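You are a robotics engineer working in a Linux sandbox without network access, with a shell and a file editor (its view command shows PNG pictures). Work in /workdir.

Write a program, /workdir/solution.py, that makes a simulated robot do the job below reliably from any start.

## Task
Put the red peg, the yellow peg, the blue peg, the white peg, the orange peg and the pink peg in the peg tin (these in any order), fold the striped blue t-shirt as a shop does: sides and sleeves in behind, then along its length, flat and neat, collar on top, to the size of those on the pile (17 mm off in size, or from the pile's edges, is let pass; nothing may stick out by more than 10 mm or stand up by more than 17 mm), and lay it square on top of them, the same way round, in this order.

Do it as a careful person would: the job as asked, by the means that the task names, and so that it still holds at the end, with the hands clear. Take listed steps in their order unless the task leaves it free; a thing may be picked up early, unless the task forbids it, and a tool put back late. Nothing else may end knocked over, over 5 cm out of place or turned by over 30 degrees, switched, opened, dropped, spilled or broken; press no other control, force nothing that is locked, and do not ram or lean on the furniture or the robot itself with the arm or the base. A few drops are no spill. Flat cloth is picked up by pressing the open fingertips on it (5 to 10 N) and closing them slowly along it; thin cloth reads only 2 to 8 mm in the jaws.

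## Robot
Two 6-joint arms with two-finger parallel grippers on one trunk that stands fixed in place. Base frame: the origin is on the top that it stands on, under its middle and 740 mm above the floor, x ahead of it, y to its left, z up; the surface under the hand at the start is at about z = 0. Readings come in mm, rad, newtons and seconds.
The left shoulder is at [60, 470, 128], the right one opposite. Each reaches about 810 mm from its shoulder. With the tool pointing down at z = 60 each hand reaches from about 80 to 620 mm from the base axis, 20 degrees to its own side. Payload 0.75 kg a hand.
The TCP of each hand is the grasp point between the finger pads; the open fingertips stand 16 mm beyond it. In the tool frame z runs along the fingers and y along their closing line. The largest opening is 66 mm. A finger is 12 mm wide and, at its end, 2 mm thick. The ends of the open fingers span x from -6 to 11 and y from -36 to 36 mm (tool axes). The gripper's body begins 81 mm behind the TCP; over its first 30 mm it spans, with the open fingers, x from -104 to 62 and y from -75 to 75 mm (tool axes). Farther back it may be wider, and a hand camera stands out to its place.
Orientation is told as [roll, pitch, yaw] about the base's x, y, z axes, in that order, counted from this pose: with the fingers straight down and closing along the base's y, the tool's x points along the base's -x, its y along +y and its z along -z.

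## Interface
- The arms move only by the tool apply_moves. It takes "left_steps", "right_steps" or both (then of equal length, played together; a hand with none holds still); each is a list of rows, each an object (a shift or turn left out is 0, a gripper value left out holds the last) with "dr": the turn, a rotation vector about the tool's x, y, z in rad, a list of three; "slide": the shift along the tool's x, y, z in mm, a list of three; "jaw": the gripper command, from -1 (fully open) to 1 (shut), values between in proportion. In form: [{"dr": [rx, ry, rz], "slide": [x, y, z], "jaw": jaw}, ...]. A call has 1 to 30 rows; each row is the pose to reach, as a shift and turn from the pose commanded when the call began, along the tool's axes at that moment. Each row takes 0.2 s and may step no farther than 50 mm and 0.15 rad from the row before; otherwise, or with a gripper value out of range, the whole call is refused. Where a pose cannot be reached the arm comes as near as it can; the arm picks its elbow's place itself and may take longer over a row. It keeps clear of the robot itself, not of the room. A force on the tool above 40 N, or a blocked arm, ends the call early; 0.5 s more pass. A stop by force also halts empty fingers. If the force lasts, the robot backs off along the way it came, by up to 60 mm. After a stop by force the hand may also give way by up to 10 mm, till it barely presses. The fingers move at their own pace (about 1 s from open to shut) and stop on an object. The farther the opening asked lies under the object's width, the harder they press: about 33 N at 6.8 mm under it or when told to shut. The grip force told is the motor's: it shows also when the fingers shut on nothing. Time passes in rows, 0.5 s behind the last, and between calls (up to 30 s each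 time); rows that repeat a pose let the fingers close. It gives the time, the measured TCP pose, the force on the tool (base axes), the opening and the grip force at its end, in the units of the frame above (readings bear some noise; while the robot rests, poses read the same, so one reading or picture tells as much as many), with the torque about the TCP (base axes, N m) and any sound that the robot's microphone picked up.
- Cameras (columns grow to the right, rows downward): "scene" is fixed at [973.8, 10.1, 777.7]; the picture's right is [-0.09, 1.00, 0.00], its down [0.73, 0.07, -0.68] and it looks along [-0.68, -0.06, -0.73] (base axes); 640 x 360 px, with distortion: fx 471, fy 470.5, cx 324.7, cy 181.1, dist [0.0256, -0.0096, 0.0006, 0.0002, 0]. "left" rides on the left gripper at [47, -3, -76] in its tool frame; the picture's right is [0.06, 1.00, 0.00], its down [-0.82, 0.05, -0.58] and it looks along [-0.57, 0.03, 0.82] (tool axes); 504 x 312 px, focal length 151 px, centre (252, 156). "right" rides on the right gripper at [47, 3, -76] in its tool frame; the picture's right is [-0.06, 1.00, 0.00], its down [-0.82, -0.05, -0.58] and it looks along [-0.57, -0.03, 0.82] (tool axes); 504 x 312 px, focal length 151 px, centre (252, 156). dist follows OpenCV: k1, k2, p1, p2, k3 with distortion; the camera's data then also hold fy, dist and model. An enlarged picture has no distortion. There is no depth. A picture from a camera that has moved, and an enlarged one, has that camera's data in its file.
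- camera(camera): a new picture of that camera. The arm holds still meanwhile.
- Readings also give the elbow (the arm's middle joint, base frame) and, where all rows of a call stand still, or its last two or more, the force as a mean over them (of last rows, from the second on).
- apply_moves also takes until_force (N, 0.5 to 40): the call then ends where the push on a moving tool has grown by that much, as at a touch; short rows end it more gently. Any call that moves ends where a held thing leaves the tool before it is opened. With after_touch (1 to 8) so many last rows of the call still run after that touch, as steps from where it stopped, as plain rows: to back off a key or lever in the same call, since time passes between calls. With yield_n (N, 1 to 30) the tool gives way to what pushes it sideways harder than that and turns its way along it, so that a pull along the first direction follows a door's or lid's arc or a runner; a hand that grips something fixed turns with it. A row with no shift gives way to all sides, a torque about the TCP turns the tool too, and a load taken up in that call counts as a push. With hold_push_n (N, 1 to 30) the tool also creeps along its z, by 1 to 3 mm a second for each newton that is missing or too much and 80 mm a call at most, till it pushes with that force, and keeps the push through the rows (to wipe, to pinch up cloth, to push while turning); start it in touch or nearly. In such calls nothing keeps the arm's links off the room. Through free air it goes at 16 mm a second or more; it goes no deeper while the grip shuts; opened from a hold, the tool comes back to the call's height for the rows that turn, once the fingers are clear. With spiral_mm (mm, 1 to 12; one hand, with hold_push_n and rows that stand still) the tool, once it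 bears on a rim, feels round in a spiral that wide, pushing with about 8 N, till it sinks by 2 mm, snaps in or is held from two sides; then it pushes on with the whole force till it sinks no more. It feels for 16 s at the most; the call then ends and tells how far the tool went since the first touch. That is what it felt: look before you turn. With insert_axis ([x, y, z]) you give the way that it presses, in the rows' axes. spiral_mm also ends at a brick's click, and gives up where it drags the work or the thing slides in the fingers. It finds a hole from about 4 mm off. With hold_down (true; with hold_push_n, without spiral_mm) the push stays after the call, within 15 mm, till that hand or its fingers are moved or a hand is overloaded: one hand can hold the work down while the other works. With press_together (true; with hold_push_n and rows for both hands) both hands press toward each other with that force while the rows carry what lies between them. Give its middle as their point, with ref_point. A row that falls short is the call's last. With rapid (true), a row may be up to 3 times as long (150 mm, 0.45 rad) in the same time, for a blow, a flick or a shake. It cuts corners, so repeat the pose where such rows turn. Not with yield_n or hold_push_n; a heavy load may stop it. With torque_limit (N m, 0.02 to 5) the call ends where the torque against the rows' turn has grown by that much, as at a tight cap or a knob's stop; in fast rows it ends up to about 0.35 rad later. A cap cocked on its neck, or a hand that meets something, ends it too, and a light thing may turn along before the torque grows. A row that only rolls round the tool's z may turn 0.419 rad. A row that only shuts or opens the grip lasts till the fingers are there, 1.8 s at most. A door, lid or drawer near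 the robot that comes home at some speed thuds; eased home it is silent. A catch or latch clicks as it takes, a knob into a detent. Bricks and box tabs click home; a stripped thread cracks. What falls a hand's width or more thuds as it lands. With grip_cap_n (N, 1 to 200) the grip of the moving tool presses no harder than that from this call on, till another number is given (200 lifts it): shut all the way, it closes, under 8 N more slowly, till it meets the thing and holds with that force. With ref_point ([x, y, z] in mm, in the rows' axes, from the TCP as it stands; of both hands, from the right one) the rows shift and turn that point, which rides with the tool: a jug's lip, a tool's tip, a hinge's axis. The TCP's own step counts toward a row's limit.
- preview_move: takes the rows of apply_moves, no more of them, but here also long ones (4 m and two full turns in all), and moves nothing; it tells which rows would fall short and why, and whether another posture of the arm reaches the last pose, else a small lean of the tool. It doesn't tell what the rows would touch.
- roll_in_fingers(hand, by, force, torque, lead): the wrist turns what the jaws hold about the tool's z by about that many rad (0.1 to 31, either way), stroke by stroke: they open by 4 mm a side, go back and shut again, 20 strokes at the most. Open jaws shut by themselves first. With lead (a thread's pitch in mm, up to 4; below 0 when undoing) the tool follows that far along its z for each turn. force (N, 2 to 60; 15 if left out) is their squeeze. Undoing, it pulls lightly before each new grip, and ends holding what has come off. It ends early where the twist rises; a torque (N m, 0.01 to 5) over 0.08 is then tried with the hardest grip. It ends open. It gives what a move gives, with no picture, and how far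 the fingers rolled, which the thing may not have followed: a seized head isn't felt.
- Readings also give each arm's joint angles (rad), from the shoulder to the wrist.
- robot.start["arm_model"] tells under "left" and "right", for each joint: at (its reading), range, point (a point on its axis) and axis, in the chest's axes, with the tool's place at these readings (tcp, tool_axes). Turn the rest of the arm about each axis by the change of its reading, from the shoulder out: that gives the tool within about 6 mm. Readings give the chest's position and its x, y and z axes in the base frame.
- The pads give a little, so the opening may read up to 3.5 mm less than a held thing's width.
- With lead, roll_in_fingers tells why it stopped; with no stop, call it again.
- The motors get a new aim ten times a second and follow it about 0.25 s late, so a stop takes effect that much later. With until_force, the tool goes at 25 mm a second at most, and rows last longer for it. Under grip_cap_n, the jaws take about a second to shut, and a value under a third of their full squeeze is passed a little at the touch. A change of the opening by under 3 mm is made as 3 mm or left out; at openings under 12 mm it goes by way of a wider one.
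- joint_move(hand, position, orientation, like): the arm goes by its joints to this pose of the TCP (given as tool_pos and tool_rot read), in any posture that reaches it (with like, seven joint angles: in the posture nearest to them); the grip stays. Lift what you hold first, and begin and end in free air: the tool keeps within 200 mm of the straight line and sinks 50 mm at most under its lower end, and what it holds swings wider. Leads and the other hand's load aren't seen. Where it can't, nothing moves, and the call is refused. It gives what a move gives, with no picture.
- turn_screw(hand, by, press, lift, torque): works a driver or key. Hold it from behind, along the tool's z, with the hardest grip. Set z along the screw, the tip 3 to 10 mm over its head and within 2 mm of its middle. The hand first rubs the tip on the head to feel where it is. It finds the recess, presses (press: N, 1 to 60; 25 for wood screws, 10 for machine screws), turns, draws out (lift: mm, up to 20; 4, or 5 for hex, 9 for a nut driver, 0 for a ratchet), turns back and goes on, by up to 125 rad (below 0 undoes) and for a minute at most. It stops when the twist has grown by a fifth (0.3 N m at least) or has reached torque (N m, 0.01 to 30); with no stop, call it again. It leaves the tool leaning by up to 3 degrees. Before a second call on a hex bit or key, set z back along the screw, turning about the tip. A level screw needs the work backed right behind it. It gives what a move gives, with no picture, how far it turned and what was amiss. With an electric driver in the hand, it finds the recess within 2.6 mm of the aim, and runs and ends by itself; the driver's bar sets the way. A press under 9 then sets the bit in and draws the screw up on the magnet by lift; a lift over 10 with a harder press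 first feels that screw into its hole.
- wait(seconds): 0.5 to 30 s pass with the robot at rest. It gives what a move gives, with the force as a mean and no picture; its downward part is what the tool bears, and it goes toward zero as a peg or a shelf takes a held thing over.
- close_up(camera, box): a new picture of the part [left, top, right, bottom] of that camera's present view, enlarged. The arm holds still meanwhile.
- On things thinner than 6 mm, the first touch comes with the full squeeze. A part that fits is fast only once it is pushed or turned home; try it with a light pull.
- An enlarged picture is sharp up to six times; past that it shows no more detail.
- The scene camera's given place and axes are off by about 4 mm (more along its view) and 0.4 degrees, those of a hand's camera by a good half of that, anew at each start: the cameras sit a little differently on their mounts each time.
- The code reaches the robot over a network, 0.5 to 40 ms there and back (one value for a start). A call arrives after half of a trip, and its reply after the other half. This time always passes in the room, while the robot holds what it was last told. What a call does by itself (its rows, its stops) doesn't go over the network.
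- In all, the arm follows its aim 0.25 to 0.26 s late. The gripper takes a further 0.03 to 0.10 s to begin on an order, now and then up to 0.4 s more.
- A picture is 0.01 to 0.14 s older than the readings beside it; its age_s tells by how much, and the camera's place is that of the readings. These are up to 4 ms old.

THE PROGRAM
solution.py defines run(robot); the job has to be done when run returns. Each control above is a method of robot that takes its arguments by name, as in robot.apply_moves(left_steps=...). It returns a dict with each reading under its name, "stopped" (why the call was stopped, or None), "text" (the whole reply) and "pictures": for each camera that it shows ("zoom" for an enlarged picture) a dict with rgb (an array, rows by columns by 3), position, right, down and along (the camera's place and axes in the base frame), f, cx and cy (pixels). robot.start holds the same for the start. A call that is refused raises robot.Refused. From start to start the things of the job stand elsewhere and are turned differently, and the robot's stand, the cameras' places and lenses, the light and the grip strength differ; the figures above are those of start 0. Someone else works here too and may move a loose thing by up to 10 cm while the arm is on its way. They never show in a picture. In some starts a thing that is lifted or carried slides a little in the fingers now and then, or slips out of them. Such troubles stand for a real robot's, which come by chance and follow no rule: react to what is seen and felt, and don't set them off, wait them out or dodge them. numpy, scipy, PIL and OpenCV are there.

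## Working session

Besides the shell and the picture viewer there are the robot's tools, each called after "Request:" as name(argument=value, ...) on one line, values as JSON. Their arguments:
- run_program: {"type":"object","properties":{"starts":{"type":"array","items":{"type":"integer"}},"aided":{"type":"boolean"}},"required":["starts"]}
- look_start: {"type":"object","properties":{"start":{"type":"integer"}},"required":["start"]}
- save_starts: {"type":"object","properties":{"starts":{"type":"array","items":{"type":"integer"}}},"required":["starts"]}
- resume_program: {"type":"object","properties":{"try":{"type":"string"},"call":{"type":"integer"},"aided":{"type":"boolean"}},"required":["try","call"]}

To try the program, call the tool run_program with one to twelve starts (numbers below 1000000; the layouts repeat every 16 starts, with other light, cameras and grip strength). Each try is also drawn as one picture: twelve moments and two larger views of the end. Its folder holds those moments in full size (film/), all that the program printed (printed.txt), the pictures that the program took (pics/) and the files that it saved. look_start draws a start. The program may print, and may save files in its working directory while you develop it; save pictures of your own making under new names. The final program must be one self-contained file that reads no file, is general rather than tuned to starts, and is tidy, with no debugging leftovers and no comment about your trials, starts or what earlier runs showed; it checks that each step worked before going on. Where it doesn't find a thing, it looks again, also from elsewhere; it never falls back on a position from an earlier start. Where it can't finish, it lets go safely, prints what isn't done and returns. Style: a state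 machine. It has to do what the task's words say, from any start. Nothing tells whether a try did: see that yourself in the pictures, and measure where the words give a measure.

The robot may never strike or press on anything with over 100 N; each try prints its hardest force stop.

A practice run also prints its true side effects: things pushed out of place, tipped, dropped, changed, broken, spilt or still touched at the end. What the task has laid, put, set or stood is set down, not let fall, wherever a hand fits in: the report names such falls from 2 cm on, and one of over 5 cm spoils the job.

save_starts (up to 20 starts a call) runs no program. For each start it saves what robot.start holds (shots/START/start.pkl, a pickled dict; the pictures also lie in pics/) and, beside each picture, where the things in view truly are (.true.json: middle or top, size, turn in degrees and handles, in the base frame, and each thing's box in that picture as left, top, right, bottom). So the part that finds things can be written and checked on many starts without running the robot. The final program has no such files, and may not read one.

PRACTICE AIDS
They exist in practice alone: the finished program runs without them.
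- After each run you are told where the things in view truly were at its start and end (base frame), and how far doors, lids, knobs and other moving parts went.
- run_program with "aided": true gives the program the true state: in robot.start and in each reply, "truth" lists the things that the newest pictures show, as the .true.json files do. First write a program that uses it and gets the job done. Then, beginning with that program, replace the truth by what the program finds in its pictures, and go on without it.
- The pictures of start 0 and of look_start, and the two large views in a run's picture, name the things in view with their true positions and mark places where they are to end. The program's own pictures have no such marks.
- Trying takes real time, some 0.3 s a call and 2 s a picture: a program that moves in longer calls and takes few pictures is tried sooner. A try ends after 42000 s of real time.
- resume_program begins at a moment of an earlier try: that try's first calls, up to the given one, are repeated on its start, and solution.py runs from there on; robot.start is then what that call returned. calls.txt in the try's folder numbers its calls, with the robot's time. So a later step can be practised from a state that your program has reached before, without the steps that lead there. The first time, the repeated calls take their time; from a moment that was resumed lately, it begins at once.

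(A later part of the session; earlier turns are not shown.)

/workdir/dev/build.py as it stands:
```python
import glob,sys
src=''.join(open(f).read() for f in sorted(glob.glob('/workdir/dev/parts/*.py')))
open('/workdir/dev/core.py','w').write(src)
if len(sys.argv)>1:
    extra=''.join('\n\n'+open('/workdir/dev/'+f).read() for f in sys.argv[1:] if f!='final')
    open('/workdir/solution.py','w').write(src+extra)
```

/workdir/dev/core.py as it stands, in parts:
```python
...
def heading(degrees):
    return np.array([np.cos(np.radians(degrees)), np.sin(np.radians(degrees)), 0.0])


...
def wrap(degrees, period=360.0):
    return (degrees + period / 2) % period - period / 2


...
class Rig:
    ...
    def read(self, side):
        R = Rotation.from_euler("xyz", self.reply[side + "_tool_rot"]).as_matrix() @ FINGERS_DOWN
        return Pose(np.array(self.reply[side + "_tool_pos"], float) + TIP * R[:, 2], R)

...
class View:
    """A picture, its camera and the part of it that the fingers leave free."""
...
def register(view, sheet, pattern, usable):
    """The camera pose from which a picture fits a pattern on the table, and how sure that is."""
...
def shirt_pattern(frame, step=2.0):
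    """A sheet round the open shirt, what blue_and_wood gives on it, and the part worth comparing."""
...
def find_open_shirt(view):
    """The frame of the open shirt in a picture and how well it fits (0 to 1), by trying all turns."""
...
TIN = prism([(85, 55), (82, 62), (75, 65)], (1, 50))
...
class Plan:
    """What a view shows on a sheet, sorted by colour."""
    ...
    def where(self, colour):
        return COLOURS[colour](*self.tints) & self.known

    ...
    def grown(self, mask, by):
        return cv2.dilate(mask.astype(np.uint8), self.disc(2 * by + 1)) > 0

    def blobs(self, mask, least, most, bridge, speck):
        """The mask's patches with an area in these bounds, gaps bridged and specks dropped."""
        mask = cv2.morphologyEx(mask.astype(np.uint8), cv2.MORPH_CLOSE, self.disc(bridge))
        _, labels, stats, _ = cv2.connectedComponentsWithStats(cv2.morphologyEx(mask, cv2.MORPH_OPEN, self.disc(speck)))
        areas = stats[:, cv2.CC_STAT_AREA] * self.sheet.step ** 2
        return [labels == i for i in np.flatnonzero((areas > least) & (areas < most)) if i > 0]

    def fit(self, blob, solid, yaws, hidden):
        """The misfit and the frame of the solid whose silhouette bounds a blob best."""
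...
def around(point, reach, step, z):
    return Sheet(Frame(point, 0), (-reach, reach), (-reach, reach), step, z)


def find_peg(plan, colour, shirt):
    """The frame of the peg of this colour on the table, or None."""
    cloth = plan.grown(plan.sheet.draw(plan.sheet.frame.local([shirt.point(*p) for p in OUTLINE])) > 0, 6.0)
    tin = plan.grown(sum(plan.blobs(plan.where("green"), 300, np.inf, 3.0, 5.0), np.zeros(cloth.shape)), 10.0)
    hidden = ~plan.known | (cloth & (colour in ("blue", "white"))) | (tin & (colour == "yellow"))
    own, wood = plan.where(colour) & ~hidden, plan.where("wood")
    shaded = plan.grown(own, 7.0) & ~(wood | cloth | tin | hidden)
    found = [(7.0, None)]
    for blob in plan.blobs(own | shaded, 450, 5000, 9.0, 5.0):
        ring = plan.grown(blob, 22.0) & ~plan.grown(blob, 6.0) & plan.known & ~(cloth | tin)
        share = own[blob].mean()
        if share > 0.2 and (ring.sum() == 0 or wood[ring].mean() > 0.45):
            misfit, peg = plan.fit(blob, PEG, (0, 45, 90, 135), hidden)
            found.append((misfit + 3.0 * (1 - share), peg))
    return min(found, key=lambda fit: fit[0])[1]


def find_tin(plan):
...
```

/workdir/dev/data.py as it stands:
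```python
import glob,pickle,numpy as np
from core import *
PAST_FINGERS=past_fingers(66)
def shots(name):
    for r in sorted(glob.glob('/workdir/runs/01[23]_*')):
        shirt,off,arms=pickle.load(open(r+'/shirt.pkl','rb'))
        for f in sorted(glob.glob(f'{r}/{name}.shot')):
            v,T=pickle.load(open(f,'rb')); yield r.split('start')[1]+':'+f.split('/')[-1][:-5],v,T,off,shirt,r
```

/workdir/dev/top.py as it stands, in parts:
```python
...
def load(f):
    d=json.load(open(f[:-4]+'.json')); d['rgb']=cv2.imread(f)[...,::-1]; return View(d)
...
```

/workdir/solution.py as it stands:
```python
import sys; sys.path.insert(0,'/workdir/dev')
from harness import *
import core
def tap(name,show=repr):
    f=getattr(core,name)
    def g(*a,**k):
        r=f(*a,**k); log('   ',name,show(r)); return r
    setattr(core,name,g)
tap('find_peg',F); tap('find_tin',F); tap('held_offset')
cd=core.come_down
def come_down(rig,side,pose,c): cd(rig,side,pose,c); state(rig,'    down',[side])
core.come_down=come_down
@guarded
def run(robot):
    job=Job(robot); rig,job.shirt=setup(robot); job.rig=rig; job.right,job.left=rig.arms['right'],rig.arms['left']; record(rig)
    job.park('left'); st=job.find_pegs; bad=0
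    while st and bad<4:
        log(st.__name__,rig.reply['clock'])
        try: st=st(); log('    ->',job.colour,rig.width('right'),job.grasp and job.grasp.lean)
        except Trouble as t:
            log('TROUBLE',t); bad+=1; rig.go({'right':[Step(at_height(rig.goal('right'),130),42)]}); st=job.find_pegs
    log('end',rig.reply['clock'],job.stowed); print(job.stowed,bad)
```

```bash
cd /workdir/runs; cat 017_start10/log.txt | cut -c1-200
```

```text
   [ 0.9 -0.6  0.7 -2.1 -0.7 -1. ] [ 0.3  1.9 -1. ] [-0.3  1.2  0.4]
   [-0.7 -0.1  0.   1.4 -0.   0.1] [-0.3 -2.2 -1.7] [-0.9 -3.4  1. ]
find_pegs 2.2
   view 1 scene None
   view 2 scene [140.  149.7 446.5 360. ]
    find_tin (201,-184,0)
    find_peg (547,-32,96)
    find_peg (340,-148,75)
    find_peg (565,-214,86)
    find_peg (505,-256,81)
    find_peg (525,-144,88)
    find_peg (447,-50,68)
    -> None 65.9 None
pick_peg 4.0
   view 3 right None
    find_peg (338,-146,75)
    down t=10.4 rt=36 r p=[ 338.4 -147.     4.2] e=[-0.  -0.5  0.2] er=[-0.2  0.2 -0.3] F=[1.1 0.8 3.6] w=42.1
    -> orange 14.0 0.0
stow_peg 12.8
   view 4 right None
    find_tin None
   view 5 right None
    find_tin (201,-182,-0)
   view 6 right None
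    find_tin None
   view 7 right None
    find_tin (200,-183,-0)
   view 8 right None
    find_tin (201,-182,-1)
    held_offset 2.0
    down t=25.6 rt=100 r p=[ 157.3 -183.1   10.5] e=[-1.4  0.3  1. ] er=[-0.3 -0.1 -0.1] F=[-0.4  1.3  3.6] w=14.0
    -> orange 28.1 0.0
pick_peg 28.4
   view 9 right None
    find_peg (506,-256,82)
    down t=34.0 rt=126 r p=[ 506.2 -258.4    4.5] e=[ 0.5 -2.3  0.5] er=[-0.5  0.2 -0. ] F=[2.5 0.4 3.9] w=42.1
    -> blue 14.8 0.0
stow_peg 36.5
   view 10 right None
    find_tin None
   view 11 right None
    find_tin (201,-183,-0)
   view 12 right None
    find_tin None
   view 13 right None
    find_tin (201,-182,0)
   view 14 right None
    find_tin None
TROUBLE the tin is not where it was seen
find_pegs 47.3
   view 15 scene None
   view 16 scene [140.  149.7 446.5 360. ]
    find_peg (547,-32,96)
    find_peg (565,-214,86)
    find_peg None
    find_peg (525,-143,87)
    find_peg (447,-50,68)
    find_peg None
   view 17 right None
    find_peg None
   view 18 right None
    find_peg None
   view 19 right None
    find_peg None
   view 20 right None
    find_peg None
   view 21 right None
    find_peg None
    -> blue 41.8 0.0
pick_peg 57.9
   view 22 right None
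    find_peg (565,-215,86)
    down t=63.6 rt=239 r p=[ 564.4 -218.7    1.4] e=[-0.4 -3.7 -2.6] er=[-0.2  0.7 -0.1] F=[-8.8 -6.3  1.7] w=41.8
    -> red 15.1 0.0
stow_peg 66.1
   view 23 right None
    find_tin None
   view 24 right None
    find_tin (201,-182,-0)
   view 25 right None
    find_tin None
   view 26 right None
    find_tin (201,-183,0)
   view 27 right None
    find_tin None
TROUBLE the tin is not where it was seen
find_pegs 76.8
   view 28 scene None
   view 29 scene [140.  149.7 446.5 360. ]
    find_peg (547,-32,96)
    find_peg None
    find_peg None
    find_peg (525,-144,88)
    find_peg (447,-50,68)
    find_peg None
    find_peg None
   view 30 right None
    find_peg None
    find_peg None
   view 31 right None
    find_peg None
    find_peg None
   view 32 right None
    find_peg (267,-192,82)
    find_peg None
   view 33 right None
    find_peg None
    find_peg None
   view 34 right None
    find_peg (264,-191,75)
    find_peg None
    -> red 41.8 0.0
pick_peg 87.5
   view 35 right None
    find_peg (525,-144,88)
    down t=93.0 rt=348 r p=[ 528.  -144.2    5.9] e=[2.6 0.1 1.9] er=[-0.3  0.4 -0.1] F=[2.3 1.  2.7] w=41.8
    -> white 14.8 0.0
stow_peg 95.5
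   view 36 right None
    find_tin (201,-181,179)
    held_offset 3.0
    down t=102.5 rt=385 r p=[ 245.4 -182.5   15.6] e=[2.1 2.4 6.1] er=[ 0.1 -0.1  0.1] F=[-2.   0.5 16.2] w=14.8
    -> white 27.7 0.0
pick_peg 105.6
   view 37 right None
    find_peg (446,-49,68)
    down t=111.6 rt=418 r p=[445.6 -52.5  -1.9] e=[-0.9 -3.1 -5.9] er=[-0.4  0.1 -0.4] F=[-3.6 -4.2  3.6] w=41.8
    -> pink 14.8 0.0
stow_peg 114.1
   view 38 right None
    find_tin None
   view 39 right None
    find_tin (202,-182,-0)
   view 40 right None
    find_tin (200,-181,-1)
    held_offset 6.0
    down t=123.9 rt=467 r p=[ 184.5 -187.6   17.3] e=[-1.9 -0.6  7.8] er=[-0.  -0.1 -0.2] F=[-2.1 -4.4 30.8] w=14.8
    -> pink 28.1 0.0
pick_peg 126.6
   view 41 right None
    find_peg (548,-29,96)
    down t=132.8 rt=497 r p=[546.2 -29.2   7.6] e=[-1.5 -0.1 -2.9] er=[ 0.1  0.1 -0.1] F=[-5.2 -4.3  3. ] w=41.8
    -> yellow 14.8 36.0
stow_peg 135.3
   view 42 right None
    find_tin (201,-182,-1)
    held_offset 0.0
    down t=143.0 rt=539 r p=[ 216.8 -183.9   15.7] e=[ 1.6 -2.2  0.3] er=[-0.1  0.2 -0.6] F=[2.7 1.  5.9] w=14.8
    -> yellow 27.7 36.0
count_pegs 145.3
   view 43 right None
    find_tin (201,-182,-0)
    -> yellow 27.7 36.0
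end 146.8 ['red', 'yellow', 'blue', 'white', 'orange', 'pink']
```

```bash
cd /workdir/dev; cat > vw.py <<'E'
"""vw.py width cols run:idx,idx ... : recorded views"""
import sys,pickle,glob,cv2,numpy as np
from core import *
W=int(sys.argv[1]); C=int(sys.argv[2]); ims=[]
for a in sys.argv[3:]:
    r,idx=a.split(':')
    for i in idx.split(','):
        v=pickle.load(open(f'/workdir/runs/{r}/v{int(i):03d}.view','rb'))[0]
        im=v.rgb[...,::-1].copy()
        if v.free is not None:
            cs,_=cv2.findContours((v.free>.5).astype(np.uint8),cv2.RETR_LIST,cv2.CHAIN_APPROX_NONE); cv2.drawContours(im,cs,-1,(255,0,255),1)
        im=cv2.resize(im,(W,W*312//504),interpolation=cv2.INTER_AREA); cv2.putText(im,r.split('start')[1]+':'+i,(3,im.shape[0]-5),0,.5,(0,255,255)); ims.append(im)
while len(ims)%C: ims.append(ims[0]*0)
cv2.imwrite('m.png',np.vstack([np.hstack(ims[i:i+C]) for i in range(0,len(ims),C)]))
E
python3 vw.py 504 3 017_start2:4,5,11 017_start10:4,36,42; grep -B5 "not caught" ../runs/017_*/log.txt | cut -c9-200
```

```text
017_start0/log.txt-    -> orange 42.2 0.0
017_start0/log.txt-pick_peg 100.0
017_start0/log.txt-   view 35 right None
017_start0/log.txt-    find_peg (586,-236,31)
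017_start0/log.txt-    down t=105.7 rt=412 r p=[ 585.1 -237.2    2. ] e=[-0.5 -0.7 -2. ] er=[ 0.1  0.4 -0.7] F=[2.5 0.8 3.8] w=42.2
017_start0/log.txt:TROUBLE the red peg was not caught

017_start15/log.txt-    -> orange 41.9 0.0
017_start15/log.txt-pick_peg 37.4
017_start15/log.txt-   view 17 right None
017_start15/log.txt-    find_peg (396,-227,74)
017_start15/log.txt-    down t=42.8 rt=164 r p=[ 396.5 -228.1    4.9] e=[ 0.  -0.9  0.9] er=[0.2 0.3 0.3] F=[1.5 1.3 3.2] w=41.9
017_start15/log.txt:TROUBLE the blue peg was not caught

017_start5/log.txt-    -> orange 42.2 0.0
017_start5/log.txt-pick_peg 31.9
017_start5/log.txt-   view 16 right None
017_start5/log.txt-    find_peg (546,-177,89)
017_start5/log.txt-    down t=37.2 rt=159 r p=[ 546.  -176.1    4.2] e=[-0.4  0.9  0.2] er=[-0.1  0.2  0.1] F=[3.6 1.1 2.9] w=42.2
017_start5/log.txt:TROUBLE the white peg was not caught
```

View /workdir/dev/m.png

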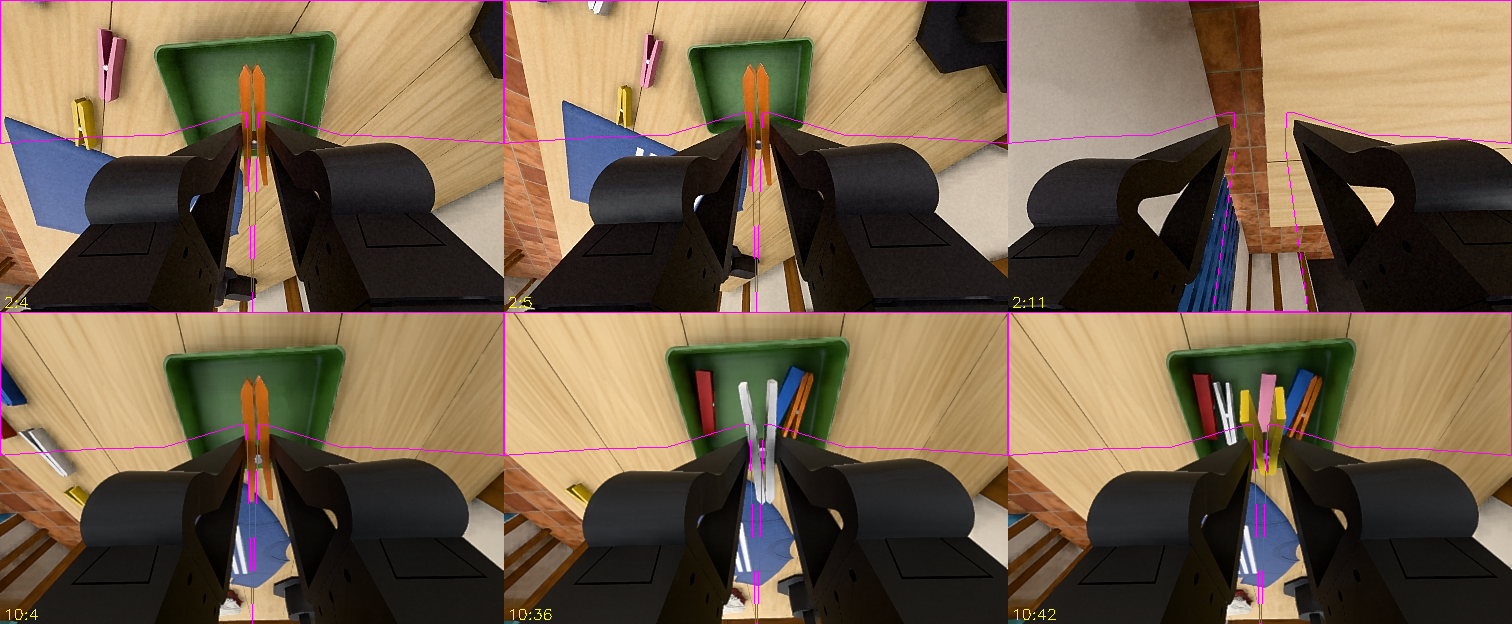

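```bash
cd /workdir/dev; grep -A12 "not caught" ../runs/017_*/log.txt | cut -c9-140; python3 vw.py 504 3 017_start0:35,37 017_start15:17,19 017_start5:16,18; cat > t6.py <<'E'
import pickle
from core import *
for r,i,c in (('017_start2',4,(278,-171)),('017_start10',4,(201,-182)),('017_start10',36,(201,-182))):
    v=pickle.load(open(f'/workdir/runs/{r}/v{i:03d}.view','rb'))[0]
    plan=Plan(v,around(c,280,2.0,30.)); green=plan.where('green'); hidden = ~plan.known | (plan.where("dark") & ~plan.grown(green, 1.0))
    for blob in plan.blobs(green,1500,70000,9.,9.):
        rim = blob & plan.grown(~blob, plan.sheet.step); points = plan.sheet.points[rim]; ways = np.array([heading(angle) for angle in range(0, 360, 10)])
        seen = ~plan.grown(hidden, 3.0)[rim][np.argmax(points @ ways.T, 0)]
        print(blob.sum(),seen.sum(),seen.astype(int),plan.fit(blob,TIN,(0,45,90,135),hidden)[0])
E
python3 t6.py
```

```text
017_start0/log.txt:TROUBLE the red peg was not caught
017_start0/log.txt-find_pegs 109.3
017_start0/log.txt-   view 36 scene None
017_start0/log.txt-   view 37 scene [ 36.  124.7 364.3 360. ]
017_start0/log.txt-    find_peg (506,-15,-73)
017_start0/log.txt-    find_peg None
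017_start0/log.txt-    find_peg None
017_start0/log.txt-    find_peg (516,-174,37)
017_start0/log.txt-    find_peg None
017_start0/log.txt-    find_peg None
017_start0/log.txt-   view 38 right None
017_start0/log.txt-    find_peg None
017_start0/log.txt-    find_peg None

017_start15/log.txt:TROUBLE the blue peg was not caught
017_start15/log.txt-find_pegs 46.3
017_start15/log.txt-   view 18 scene None
017_start15/log.txt-   view 19 scene [184.7 110.8 403.  360. ]
017_start15/log.txt-    find_peg (159,-214,47)
017_start15/log.txt-    find_peg (559,-288,51)
017_start15/log.txt-    find_peg (456,-192,97)
017_start15/log.txt-    find_peg (407,-272,72)
017_start15/log.txt-    find_peg (507,-68,88)
017_start15/log.txt-    find_peg (563,-146,90)
017_start15/log.txt-    find_peg (162,-215,45)
017_start15/log.txt-   view 20 right None
017_start15/log.txt-    find_peg (175,-217,46)

017_start5/log.txt:TROUBLE the white peg was not caught
017_start5/log.txt-find_pegs 40.8
017_start5/log.txt-   view 17 scene None
017_start5/log.txt-   view 18 scene [ 86.8  65.5 459.  360. ]
017_start5/log.txt-    find_peg (462,-62,-37)
017_start5/log.txt-    find_peg (590,-59,99)
017_start5/log.txt-    find_peg (618,-313,88)
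017_start5/log.txt-    find_peg (543,-236,89)
017_start5/log.txt-    find_peg (609,-217,79)
017_start5/log.txt-    find_peg (245,-278,125)
017_start5/log.txt-    find_peg (245,-278,123)
017_start5/log.txt-   view 19 right None
017_start5/log.txt-    find_peg (248,-277,122)
3463 29 [1 1 1 1 1 1 1 1 1 0 0 0 0 0 0 0 1 1 1 1 1 1 1 1 1 1 1 1 1 1 1 1 1 1 1 1] 9.152713850300518
3487 30 [1 1 1 0 0 0 0 0 0 1 1 1 1 1 1 1 1 1 1 1 1 1 1 1 1 1 1 1 1 1 1 1 1 1 1 1] 10.554302911091296
2891 30 [1 1 1 0 0 0 0 0 0 1 1 1 1 1 1 1 1 1 1 1 1 1 1 1 1 1 1 1 1 1 1 1 1 1 1 1] 11.34176238598062
```

View /workdir/dev/m.png

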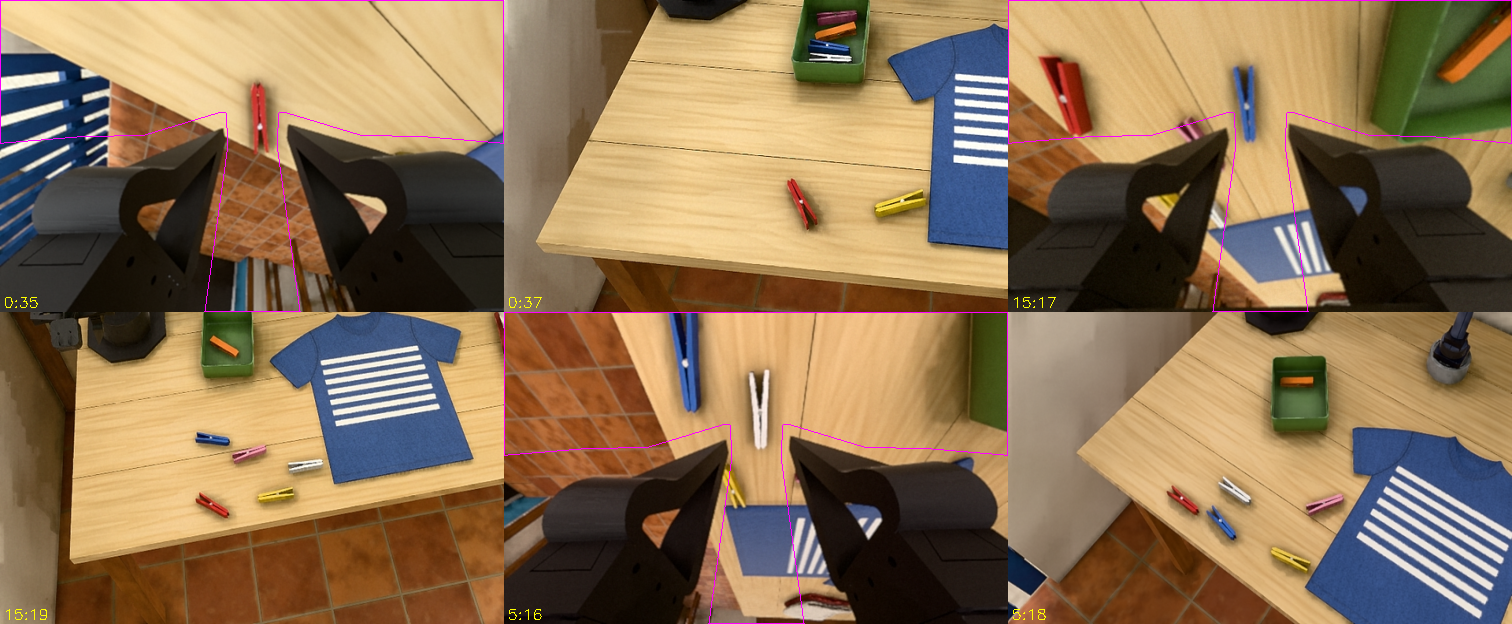

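```bash
cd /workdir/dev; grep -h "down t" ../runs/017_*/log.txt | python3 -c "
import sys,re,numpy as np
E=[]
for l in sys.stdin:
    e=np.array(re.search(r' e=\[(.*?)\]',l).group(1).split(),float); w=float(l.split('w=')[1])
    if w>30: E.append(e)
E=np.array(E); print(len(E),E.mean(0),E.std(0),abs(E).max(0))"
cat > sub.py <<'E'
def sub(f,*pairs):
    f=f if f.startswith('/') else '/workdir/dev/'+f
    s=open(f).read()
    for a,b in pairs:
        assert s.count(a)>=1,(f,a); s=s.replace(a,b)
    open(f,'w').write(s)
def between(f,a,b,new):
    f=f if f.startswith('/') else '/workdir/dev/'+f
    s=open(f).read(); i=s.index(a); j=s.index(b,i) if b else len(s)
    open(f,'w').write(s[:i]+new+s[j:])
E
python3 - <<'E'
from sub import *
sub('parts/45_things.py',('''    hidden = ~plan.known | (plan.where("dark") & ~plan.grown(green, 1.0))''','''    hidden = plan.grown(~plan.known, 6.0) | (plan.where("dark") & ~plan.grown(green, 1.0))'''),("wood[ring].mean() > 0.45","wood[ring].mean() > 0.58"))
E
python3 build.py; cat > t6.py <<'E'
import pickle,glob,re
from core import *
np.set_printoptions(precision=1,suppress=True,linewidth=200)
for r in sorted(glob.glob('/workdir/runs/017_*')):
    L=open(r+'/log.txt').read(); c=[float(x) for x in re.search(r'find_tin \((.*?)\)',L).group(1).split(',')]; out=[]
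    for i in re.findall(r'view (\d+) right None\n    find_tin',L):
        v,_,_,p=pickle.load(open(f'{r}/v{int(i):03d}.view','rb'))
        t=find_tin(Plan(v,around(c,280,2.0,30.)))
        out.append(('L' if p.p[2]<150 else 'H')+(f'{t.origin[0]-c[0]:.0f},{t.origin[1]-c[1]:.0f},{wrap(t.yaw-c[2],180):.0f}' if t else '--'))
    print(r[-8:],' '.join(out))
E
python3 t6.py; python3 t1.py | grep missing
```

```text
33 [-0.32424242 -0.68181818 -0.42121212] [0.99026483 1.11122497 1.4626165 ] [2.6 3.7 5.9]
7_start0 L14,10,-1 H13,11,-0 L13,11,-1 H13,12,-1 L14,11,-1 L8,10,-0 H8,11,-1 L8,10,-1 L7,10,-0 L7,10,-1 H7,11,-1 L8,10,-1 H9,10,-0 L8,11,-0 L8,10,-1 H8,11,-0 L8,10,-1 H8,10,-0 L8,10,-1
7_start1 L9,-5,1 H9,-5,0 L10,-6,0 H9,-5,0 L10,-6,0 L10,-6,0 H9,-5,1 L10,-5,0 H10,-5,-0 L10,-5,0 L10,-5,0 H9,-5,1 L10,-5,1 H10,-6,0 L10,-5,0 L10,-5,-0 H9,-5,1 L10,-5,1 H10,-5,1 L10,-5,0
_start10 L-0,2,-1 H-0,3,-1 L0,2,-1 H1,2,0 L-0,3,-1 L-0,3,-1 H-0,3,-1 L-0,2,-1 H0,3,-1 L-0,3,-1 L-0,3,-1 H-0,3,-1 L-1,2,-1 H1,2,-0 L-0,3,-1 L-0,2,-1 L-2,5,2 H-0,3,-1 L-0,3,-1 L-0,3,-1 H-0,3,-1
_start13 L1,5,-0 H2,6,-0 L1,5,-0 H1,7,1 L2,5,-0 L1,5,0 H1,6,0 L1,5,-0 H1,6,-0 L2,5,-1 L1,5,-0 H1,6,0 L2,5,-0 H1,7,1 L2,5,-0 L1,5,-0 H1,6,-0 L1,5,0 H2,7,0 L1,5,0
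_start15 H-5,-10,85 L-- H-8,-17,83 L-- H-8,-17,82 L-- L-- H-8,-17,82 L-- H-8,-17,83 L-- L-- H-8,-17,83 L-- H-8,-16,83 L--
7_start2 L5,4,0 H5,3,1 L4,4,0 H5,4,0 L5,4,1
7_start5 L-1,-5,-1 H-1,-4,-1 L-1,-5,-1 H0,-3,-0 L-0,-5,-1 L-1,-5,-1 H-1,-4,-1 L-1,-5,-1 H-0,-4,-1 L-1,-5,-1 L-0,-5,-1 H-1,-4,-1 L-1,-5,-1 H-0,-3,-1 L-1,-5,-1
7_start9 L-1,-2,0 H-0,-1,0 L-1,-2,-0 H1,-2,0 L-1,-2,0 L-0,-2,-0 H0,-2,-0 L-1,-2,0 H1,-2,0 L-1,-2,0 L-1,-2,0 H-0,-2,-0 L-1,-2,0 H2,-2,1 L-0,-2,0 L-1,-2,0 H-1,-2,0 L-1,-2,1 H1,-2,1 L-1,-2,0
hover 48 missing 1 mean [-3.   1.2  0.2] sd [3.1 2.  0.9] max [15.1  4.6  3.3]Traceback (most recent call last):
  File "/workdir/dev/t1.py", line 21, in <module>
    pl=Plan(v,Sheet(Frame((0,0),0),(100,750),(-520,100),1.5,9))
  File "/workdir/dev/core.py", line 545, in __init__
    image, known = view.sample(tints(view), sheet.points)
                   ~~~~~~~~~~~^^^^^^^^^^^^^^^^^^^^^^^^^^^
  File "/workdir/dev/core.py", line 343, in sample
    free = np.ones(image.shape[:2], np.float32) if self.free is None else self.free
                                                   ^^^^^^^^^
AttributeError: 'View' object has no attribute 'free'
```

```bash
cd /workdir/dev; sed -n 3,32p ../runs/017_start15/log.txt | cut -c1-100; python3 vw.py 504 3 017_start15:2,4,5,6,7,8
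```

```text
find_pegs 2.4
   view 1 scene None
   view 2 scene [184.7 110.8 403.  360. ]
    find_tin None
    find_peg (396,-323,127)
    find_peg (559,-289,52)
    find_peg (456,-192,98)
    find_peg (385,-222,75)
    find_peg (507,-68,88)
    find_peg (563,-146,90)
    find_tin None
   view 3 right None
    find_tin (184,-192,90)
    -> None 66.0 None
pick_peg 6.5
   view 4 right None
    find_peg (406,-327,127)
    down t=13.1 rt=47 r p=[ 404.4 -328.2    5.1] e=[-2.  -1.   1.1] er=[-0.1  0.4  0.1] F=[1.7 0.6 3
    -> orange 14.8 0.0
stow_peg 15.6
   view 5 right None
    find_tin None
   view 6 right None
    find_tin None
   view 7 right None
    find_tin None
   view 8 right None
    find_tin None
   view 9 right None
    find_tin None
```

View /workdir/dev/m.png

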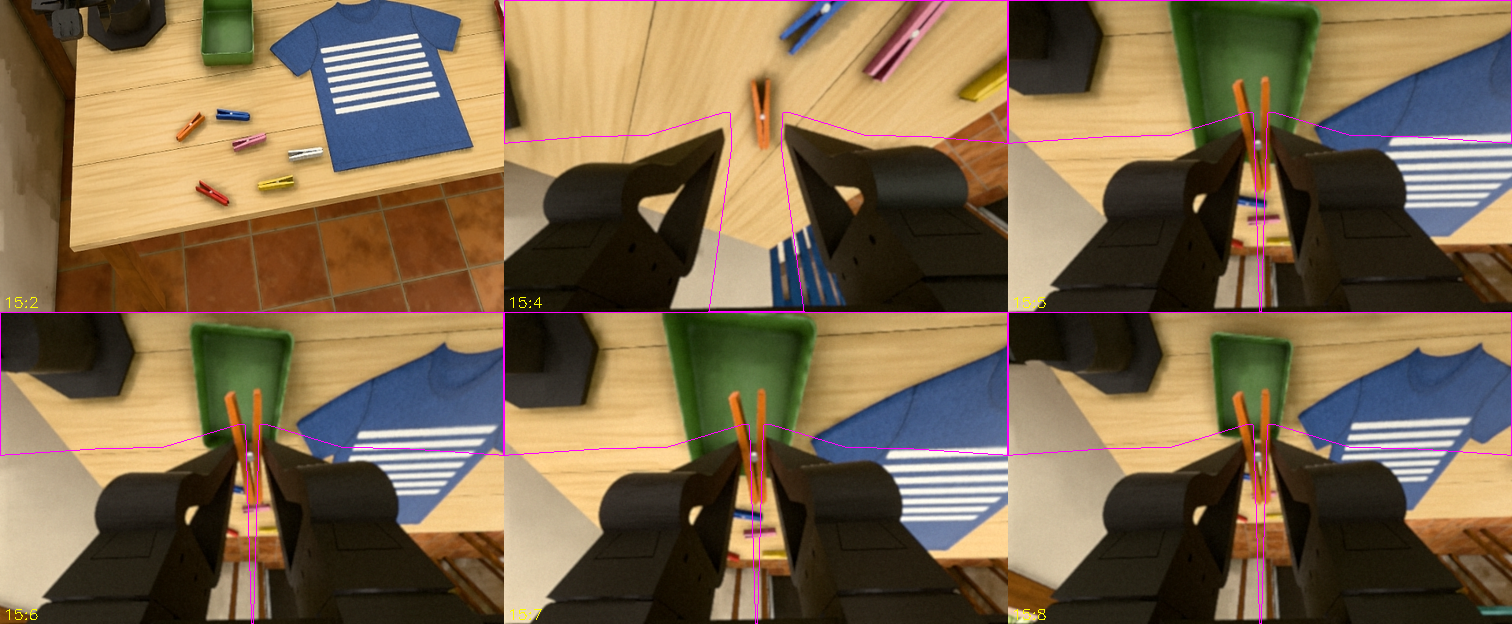

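```bash
cd /workdir/dev; cat > t7.py <<'E'
import pickle,glob,time
from core import *
for n in range(16):
    st=pickle.load(open(f'/workdir/shots/{n}/start.pkl','rb')); v=View(st['pictures']['scene']); t0=time.time(); f,sc=find_open_shirt(v); fit=register(v,*shirt_pattern(f))
    print(n,f.origin.round(),round(f.yaw),round(sc,2),fit and round(fit[2],2),round(time.time()-t0,1))
for r in sorted(glob.glob('/workdir/runs/017_*')):
    v=pickle.load(open(r+'/v001.view','rb'))[0]; f,sc=find_open_shirt(v); fit=register(v,*shirt_pattern(f)); print(r[-8:],f.origin.round(),round(f.yaw),round(sc,2),fit and round(fit[2],2))
E
python3 t7.py; grep -h "^cal" ../runs/01[23]_*/log.txt; cat ../runs/016_start60/log.txt | cut -c1-230
```

```text
0 [555. 195.   0.] 0 0.94 0.09 1.1
1 [540. 146.   0.] -1 0.84 0.08 1.1
2 [560. 200.   0.] 0 0.92 0.13 1.1
3 [580. 195.   0.] 0 0.87 0.13 1.1
4 [565. 210.   0.] 0 0.84 0.23 1.2
5 [615. 155.   0.] 0 0.75 0.14 1.2
6 [560. 136.   0.] -1 0.73 0.33 1.3
7 [615. 100.   0.] 0 0.91 0.1 1.1
8 [555. 210.   0.] 0 0.9 0.12 1.0
9 [600. 140.   0.] 0 0.86 0.22 1.0
10 [570. 200.   0.] 0 0.86 0.2 1.0
11 [555. 200.   0.] 0 0.86 0.11 1.0
12 [565. 100.   0.] 0 0.92 0.11 1.0
13 [640. 144.   0.] 1 0.75 0.08 1.0
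14 [565. 205.   0.] 0 0.86 0.18 1.0
15 [560. 155.   0.] 0 0.9 0.16 1.0
7_start0 [555. 195.   0.] 0 0.94 0.08
7_start1 [540. 146.   0.] -1 0.84 0.08
_start10 [570. 200.   0.] 0 0.9 0.14
_start13 [640. 144.   0.] 1 0.75 0.08
_start15 [560. 155.   0.] 0 0.91 0.13
7_start2 [560. 200.   0.] 0 0.92 0.13
7_start5 [615. 155.   0.] 0 0.77 0.08
7_start9 [600. 140.   0.] 0 0.91 0.13
cal 12 [1.1 0.9 0.4 0.7 0.1 2.1 1.  1.7 0.3 0.7 3.  2.9] [569.6 201.1   0. ] -0.15070435756916856
cal 12 [1.5 0.8 1.8 1.5 0.6 2.7 0.6 1.1 0.7 0.5 2.4 1.9] [553.2 138.    0. ] -1.447064525337207
cal 12 [0.1 0.9 0.9 0.5 0.4 0.3 0.3 0.6 0.6 0.8 3.7 2.1] [566.  204.6   0. ] 0.3311536398014981
cal 12 [0.9 1.2 0.4 1.2 0.7 1.6 0.2 1.3 0.1 0.2 1.7 1. ] [568.8 202.9   0. ] 0.13085737194985098
cal 12 [0.9 1.4 0.8 1.2 0.8 2.8 2.  0.3 1.6 1.2 3.9 3.4] [561.2 201.4   0. ] -0.03298148726169749
cal 12 [0.7 0.4 1.2 0.5 0.1 0.1 1.6 2.9 1.  1.6 1.8 2.7] [618.7 150.1   0. ] -0.6023536489903167
cal 12 [0.5 1.2 0.4 0.1 0.4 0.9 0.4 0.9 0.2 0.7 2.  2.7] [577.5 139.4   0. ] -1.1396342422288022
cal 12 [0.9 0.7 1.6 0.3 0.3 1.2 0.6 0.9 0.8 0.3 1.7 0.9] [617.3 100.6   0. ] 0.0434200585011566
cal 12 [0.4 0.9 0.8 0.8 0.4 0.6 0.4 0.9 0.4 0.3 3.1 0.9] [569.2 200.4   0. ] -0.06720794507865713
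cal 12 [0.7 1.2 1.7 1.1 0.6 0.6 0.7 1.6 0.3 0.2 2.7 3.1] [567.9 197.3   0. ] -0.11116286060970182
cal 12 [0.3 1.3 1.1 0.8 0.7 0.2 1.9 1.4 1.5 0.8 2.2 2.5] [642.2 148.9   0. ] 0.8085390092807542
cal 12 [0.3 1.1 3.6 0.7 0.5 1.9 0.2 2.3 0.8 0.5 3.8 3.8] [563.1 203.4   0. ] 0.6042600993880305
cal 12 [0.5 1.3 0.5 0.8 0.2 1.3 1.6 1.8 2.1 1.  1.4 3.5] [569.8 150.    0. ] -0.2867679796965851
cal 12 [0.4 0.3 0.5 0.1 0.4 1.1 0.5 0.6 0.6 1.  2.8 1.9] [567.3 200.9   0. ] 0.13606675457594344
cal 12 [0.8 0.9 0.3 0.5 0.3 2.1 1.2 0.6 0.6 0.7 4.3 2.6] [598.  136.6   0. ] 0.019168000039162955
   [-0.  -0.3  0.7  3.6  1.8 -1.4] [ 0.5 -0.5 -2. ] [ 1.4 -0.5  1.9]
   [-0.5 -0.1 -0.2  4.4 -1.6 -1.6] [-0.8 -0.7 -3.1] [0.5 0.7 2.5]
laid t=23.3 rt=602 l p=[526.4 -37.1  15.2] e=[ 2.7 -1.5  3.2] er=[-0.2 -0.7 -0.2] F=[-6.7 10.2  2.8] w=2.9
laid t=23.3 rt=602 r p=[144.  -29.9   9.3] e=[ 5.3 -2.  -2.7] er=[-0.3 -0.2 -0.4] F=[ 1.9 12.1 -1.9] w=3.4
strip [552.5  39.    0. ] -0.2 425.0 180.0 [-92. -91. -89. -90. -91. -91. -90. -90. -89. -86.] [86. 89. 91. 94. 94. 94. 92. 88. 85. 83.]
home (array([342.5, 549.9,   0. ]), 17.7) guess [354. 550.   0.] 16.0
out0 (array([412.4, 248.1,   0. ]), 5.2) guess [395.8 236.8   0. ] 1.6
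out1 (array([282.9, 243.2,   0. ]), 2.4) guess [279.8 240.6   0. ] 1.2
keep c t 55.5
shut t=61.5 rt=1028 l p=[333.4  81.6   6.6] e=[-1.3 -1.2  0.6] er=[-0.4  0.1 -0.3] F=[ 0.3 -0.8 12.4] w=4.2
shut t=61.5 rt=1028 r p=[335.7  -2.5   8.6] e=[1.4 0.8 2.6] er=[ 0.4  0.3 -0.3] F=[-3.5 -4.6 11. ] w=6.3
top t=65.8 rt=1336 l p=[128.9 286.1 278.4] e=[-2.1 -0.8  1.4] er=[-1.1  0.1 -0.3] F=[ 2.4 -7.7  4.9] w=4.2
top t=65.8 rt=1336 r p=[132.3 189.5 278.8] e=[-2.8  2.4  1.8] er=[ 0.7 -0.   0.3] F=[-0.5 -9.4 -5. ] w=5.9
  T  top 294.0 open 0.1 own [[143, 221, 79], [127, 246, 86], [135, 215, 123], [110, 286, 146]] neck [95.0, 248.0, 83.0] 
laid t=70.1 rt=1561 l p=[367.6 293.8  66.4] e=[-0.2 -3.   0.4] er=[-0.3 -0.   0.1] F=[-6.8  2.  -1. ] w=4.2
laid t=70.1 rt=1561 r p=[368.1 202.2  70.7] e=[-3.8  5.4  4.7] er=[ 0.8 -0.1  0.3] F=[ -6.5 -10.9   1.2] w=5.9
  T packet top 79.0 open 0.27 own [[205, 214, 49], [202, 257, 57], [231, 213, 63], [245, 291, 67]] neck [187.0, 250.0, 46.0] 
keep d t 76.9
```

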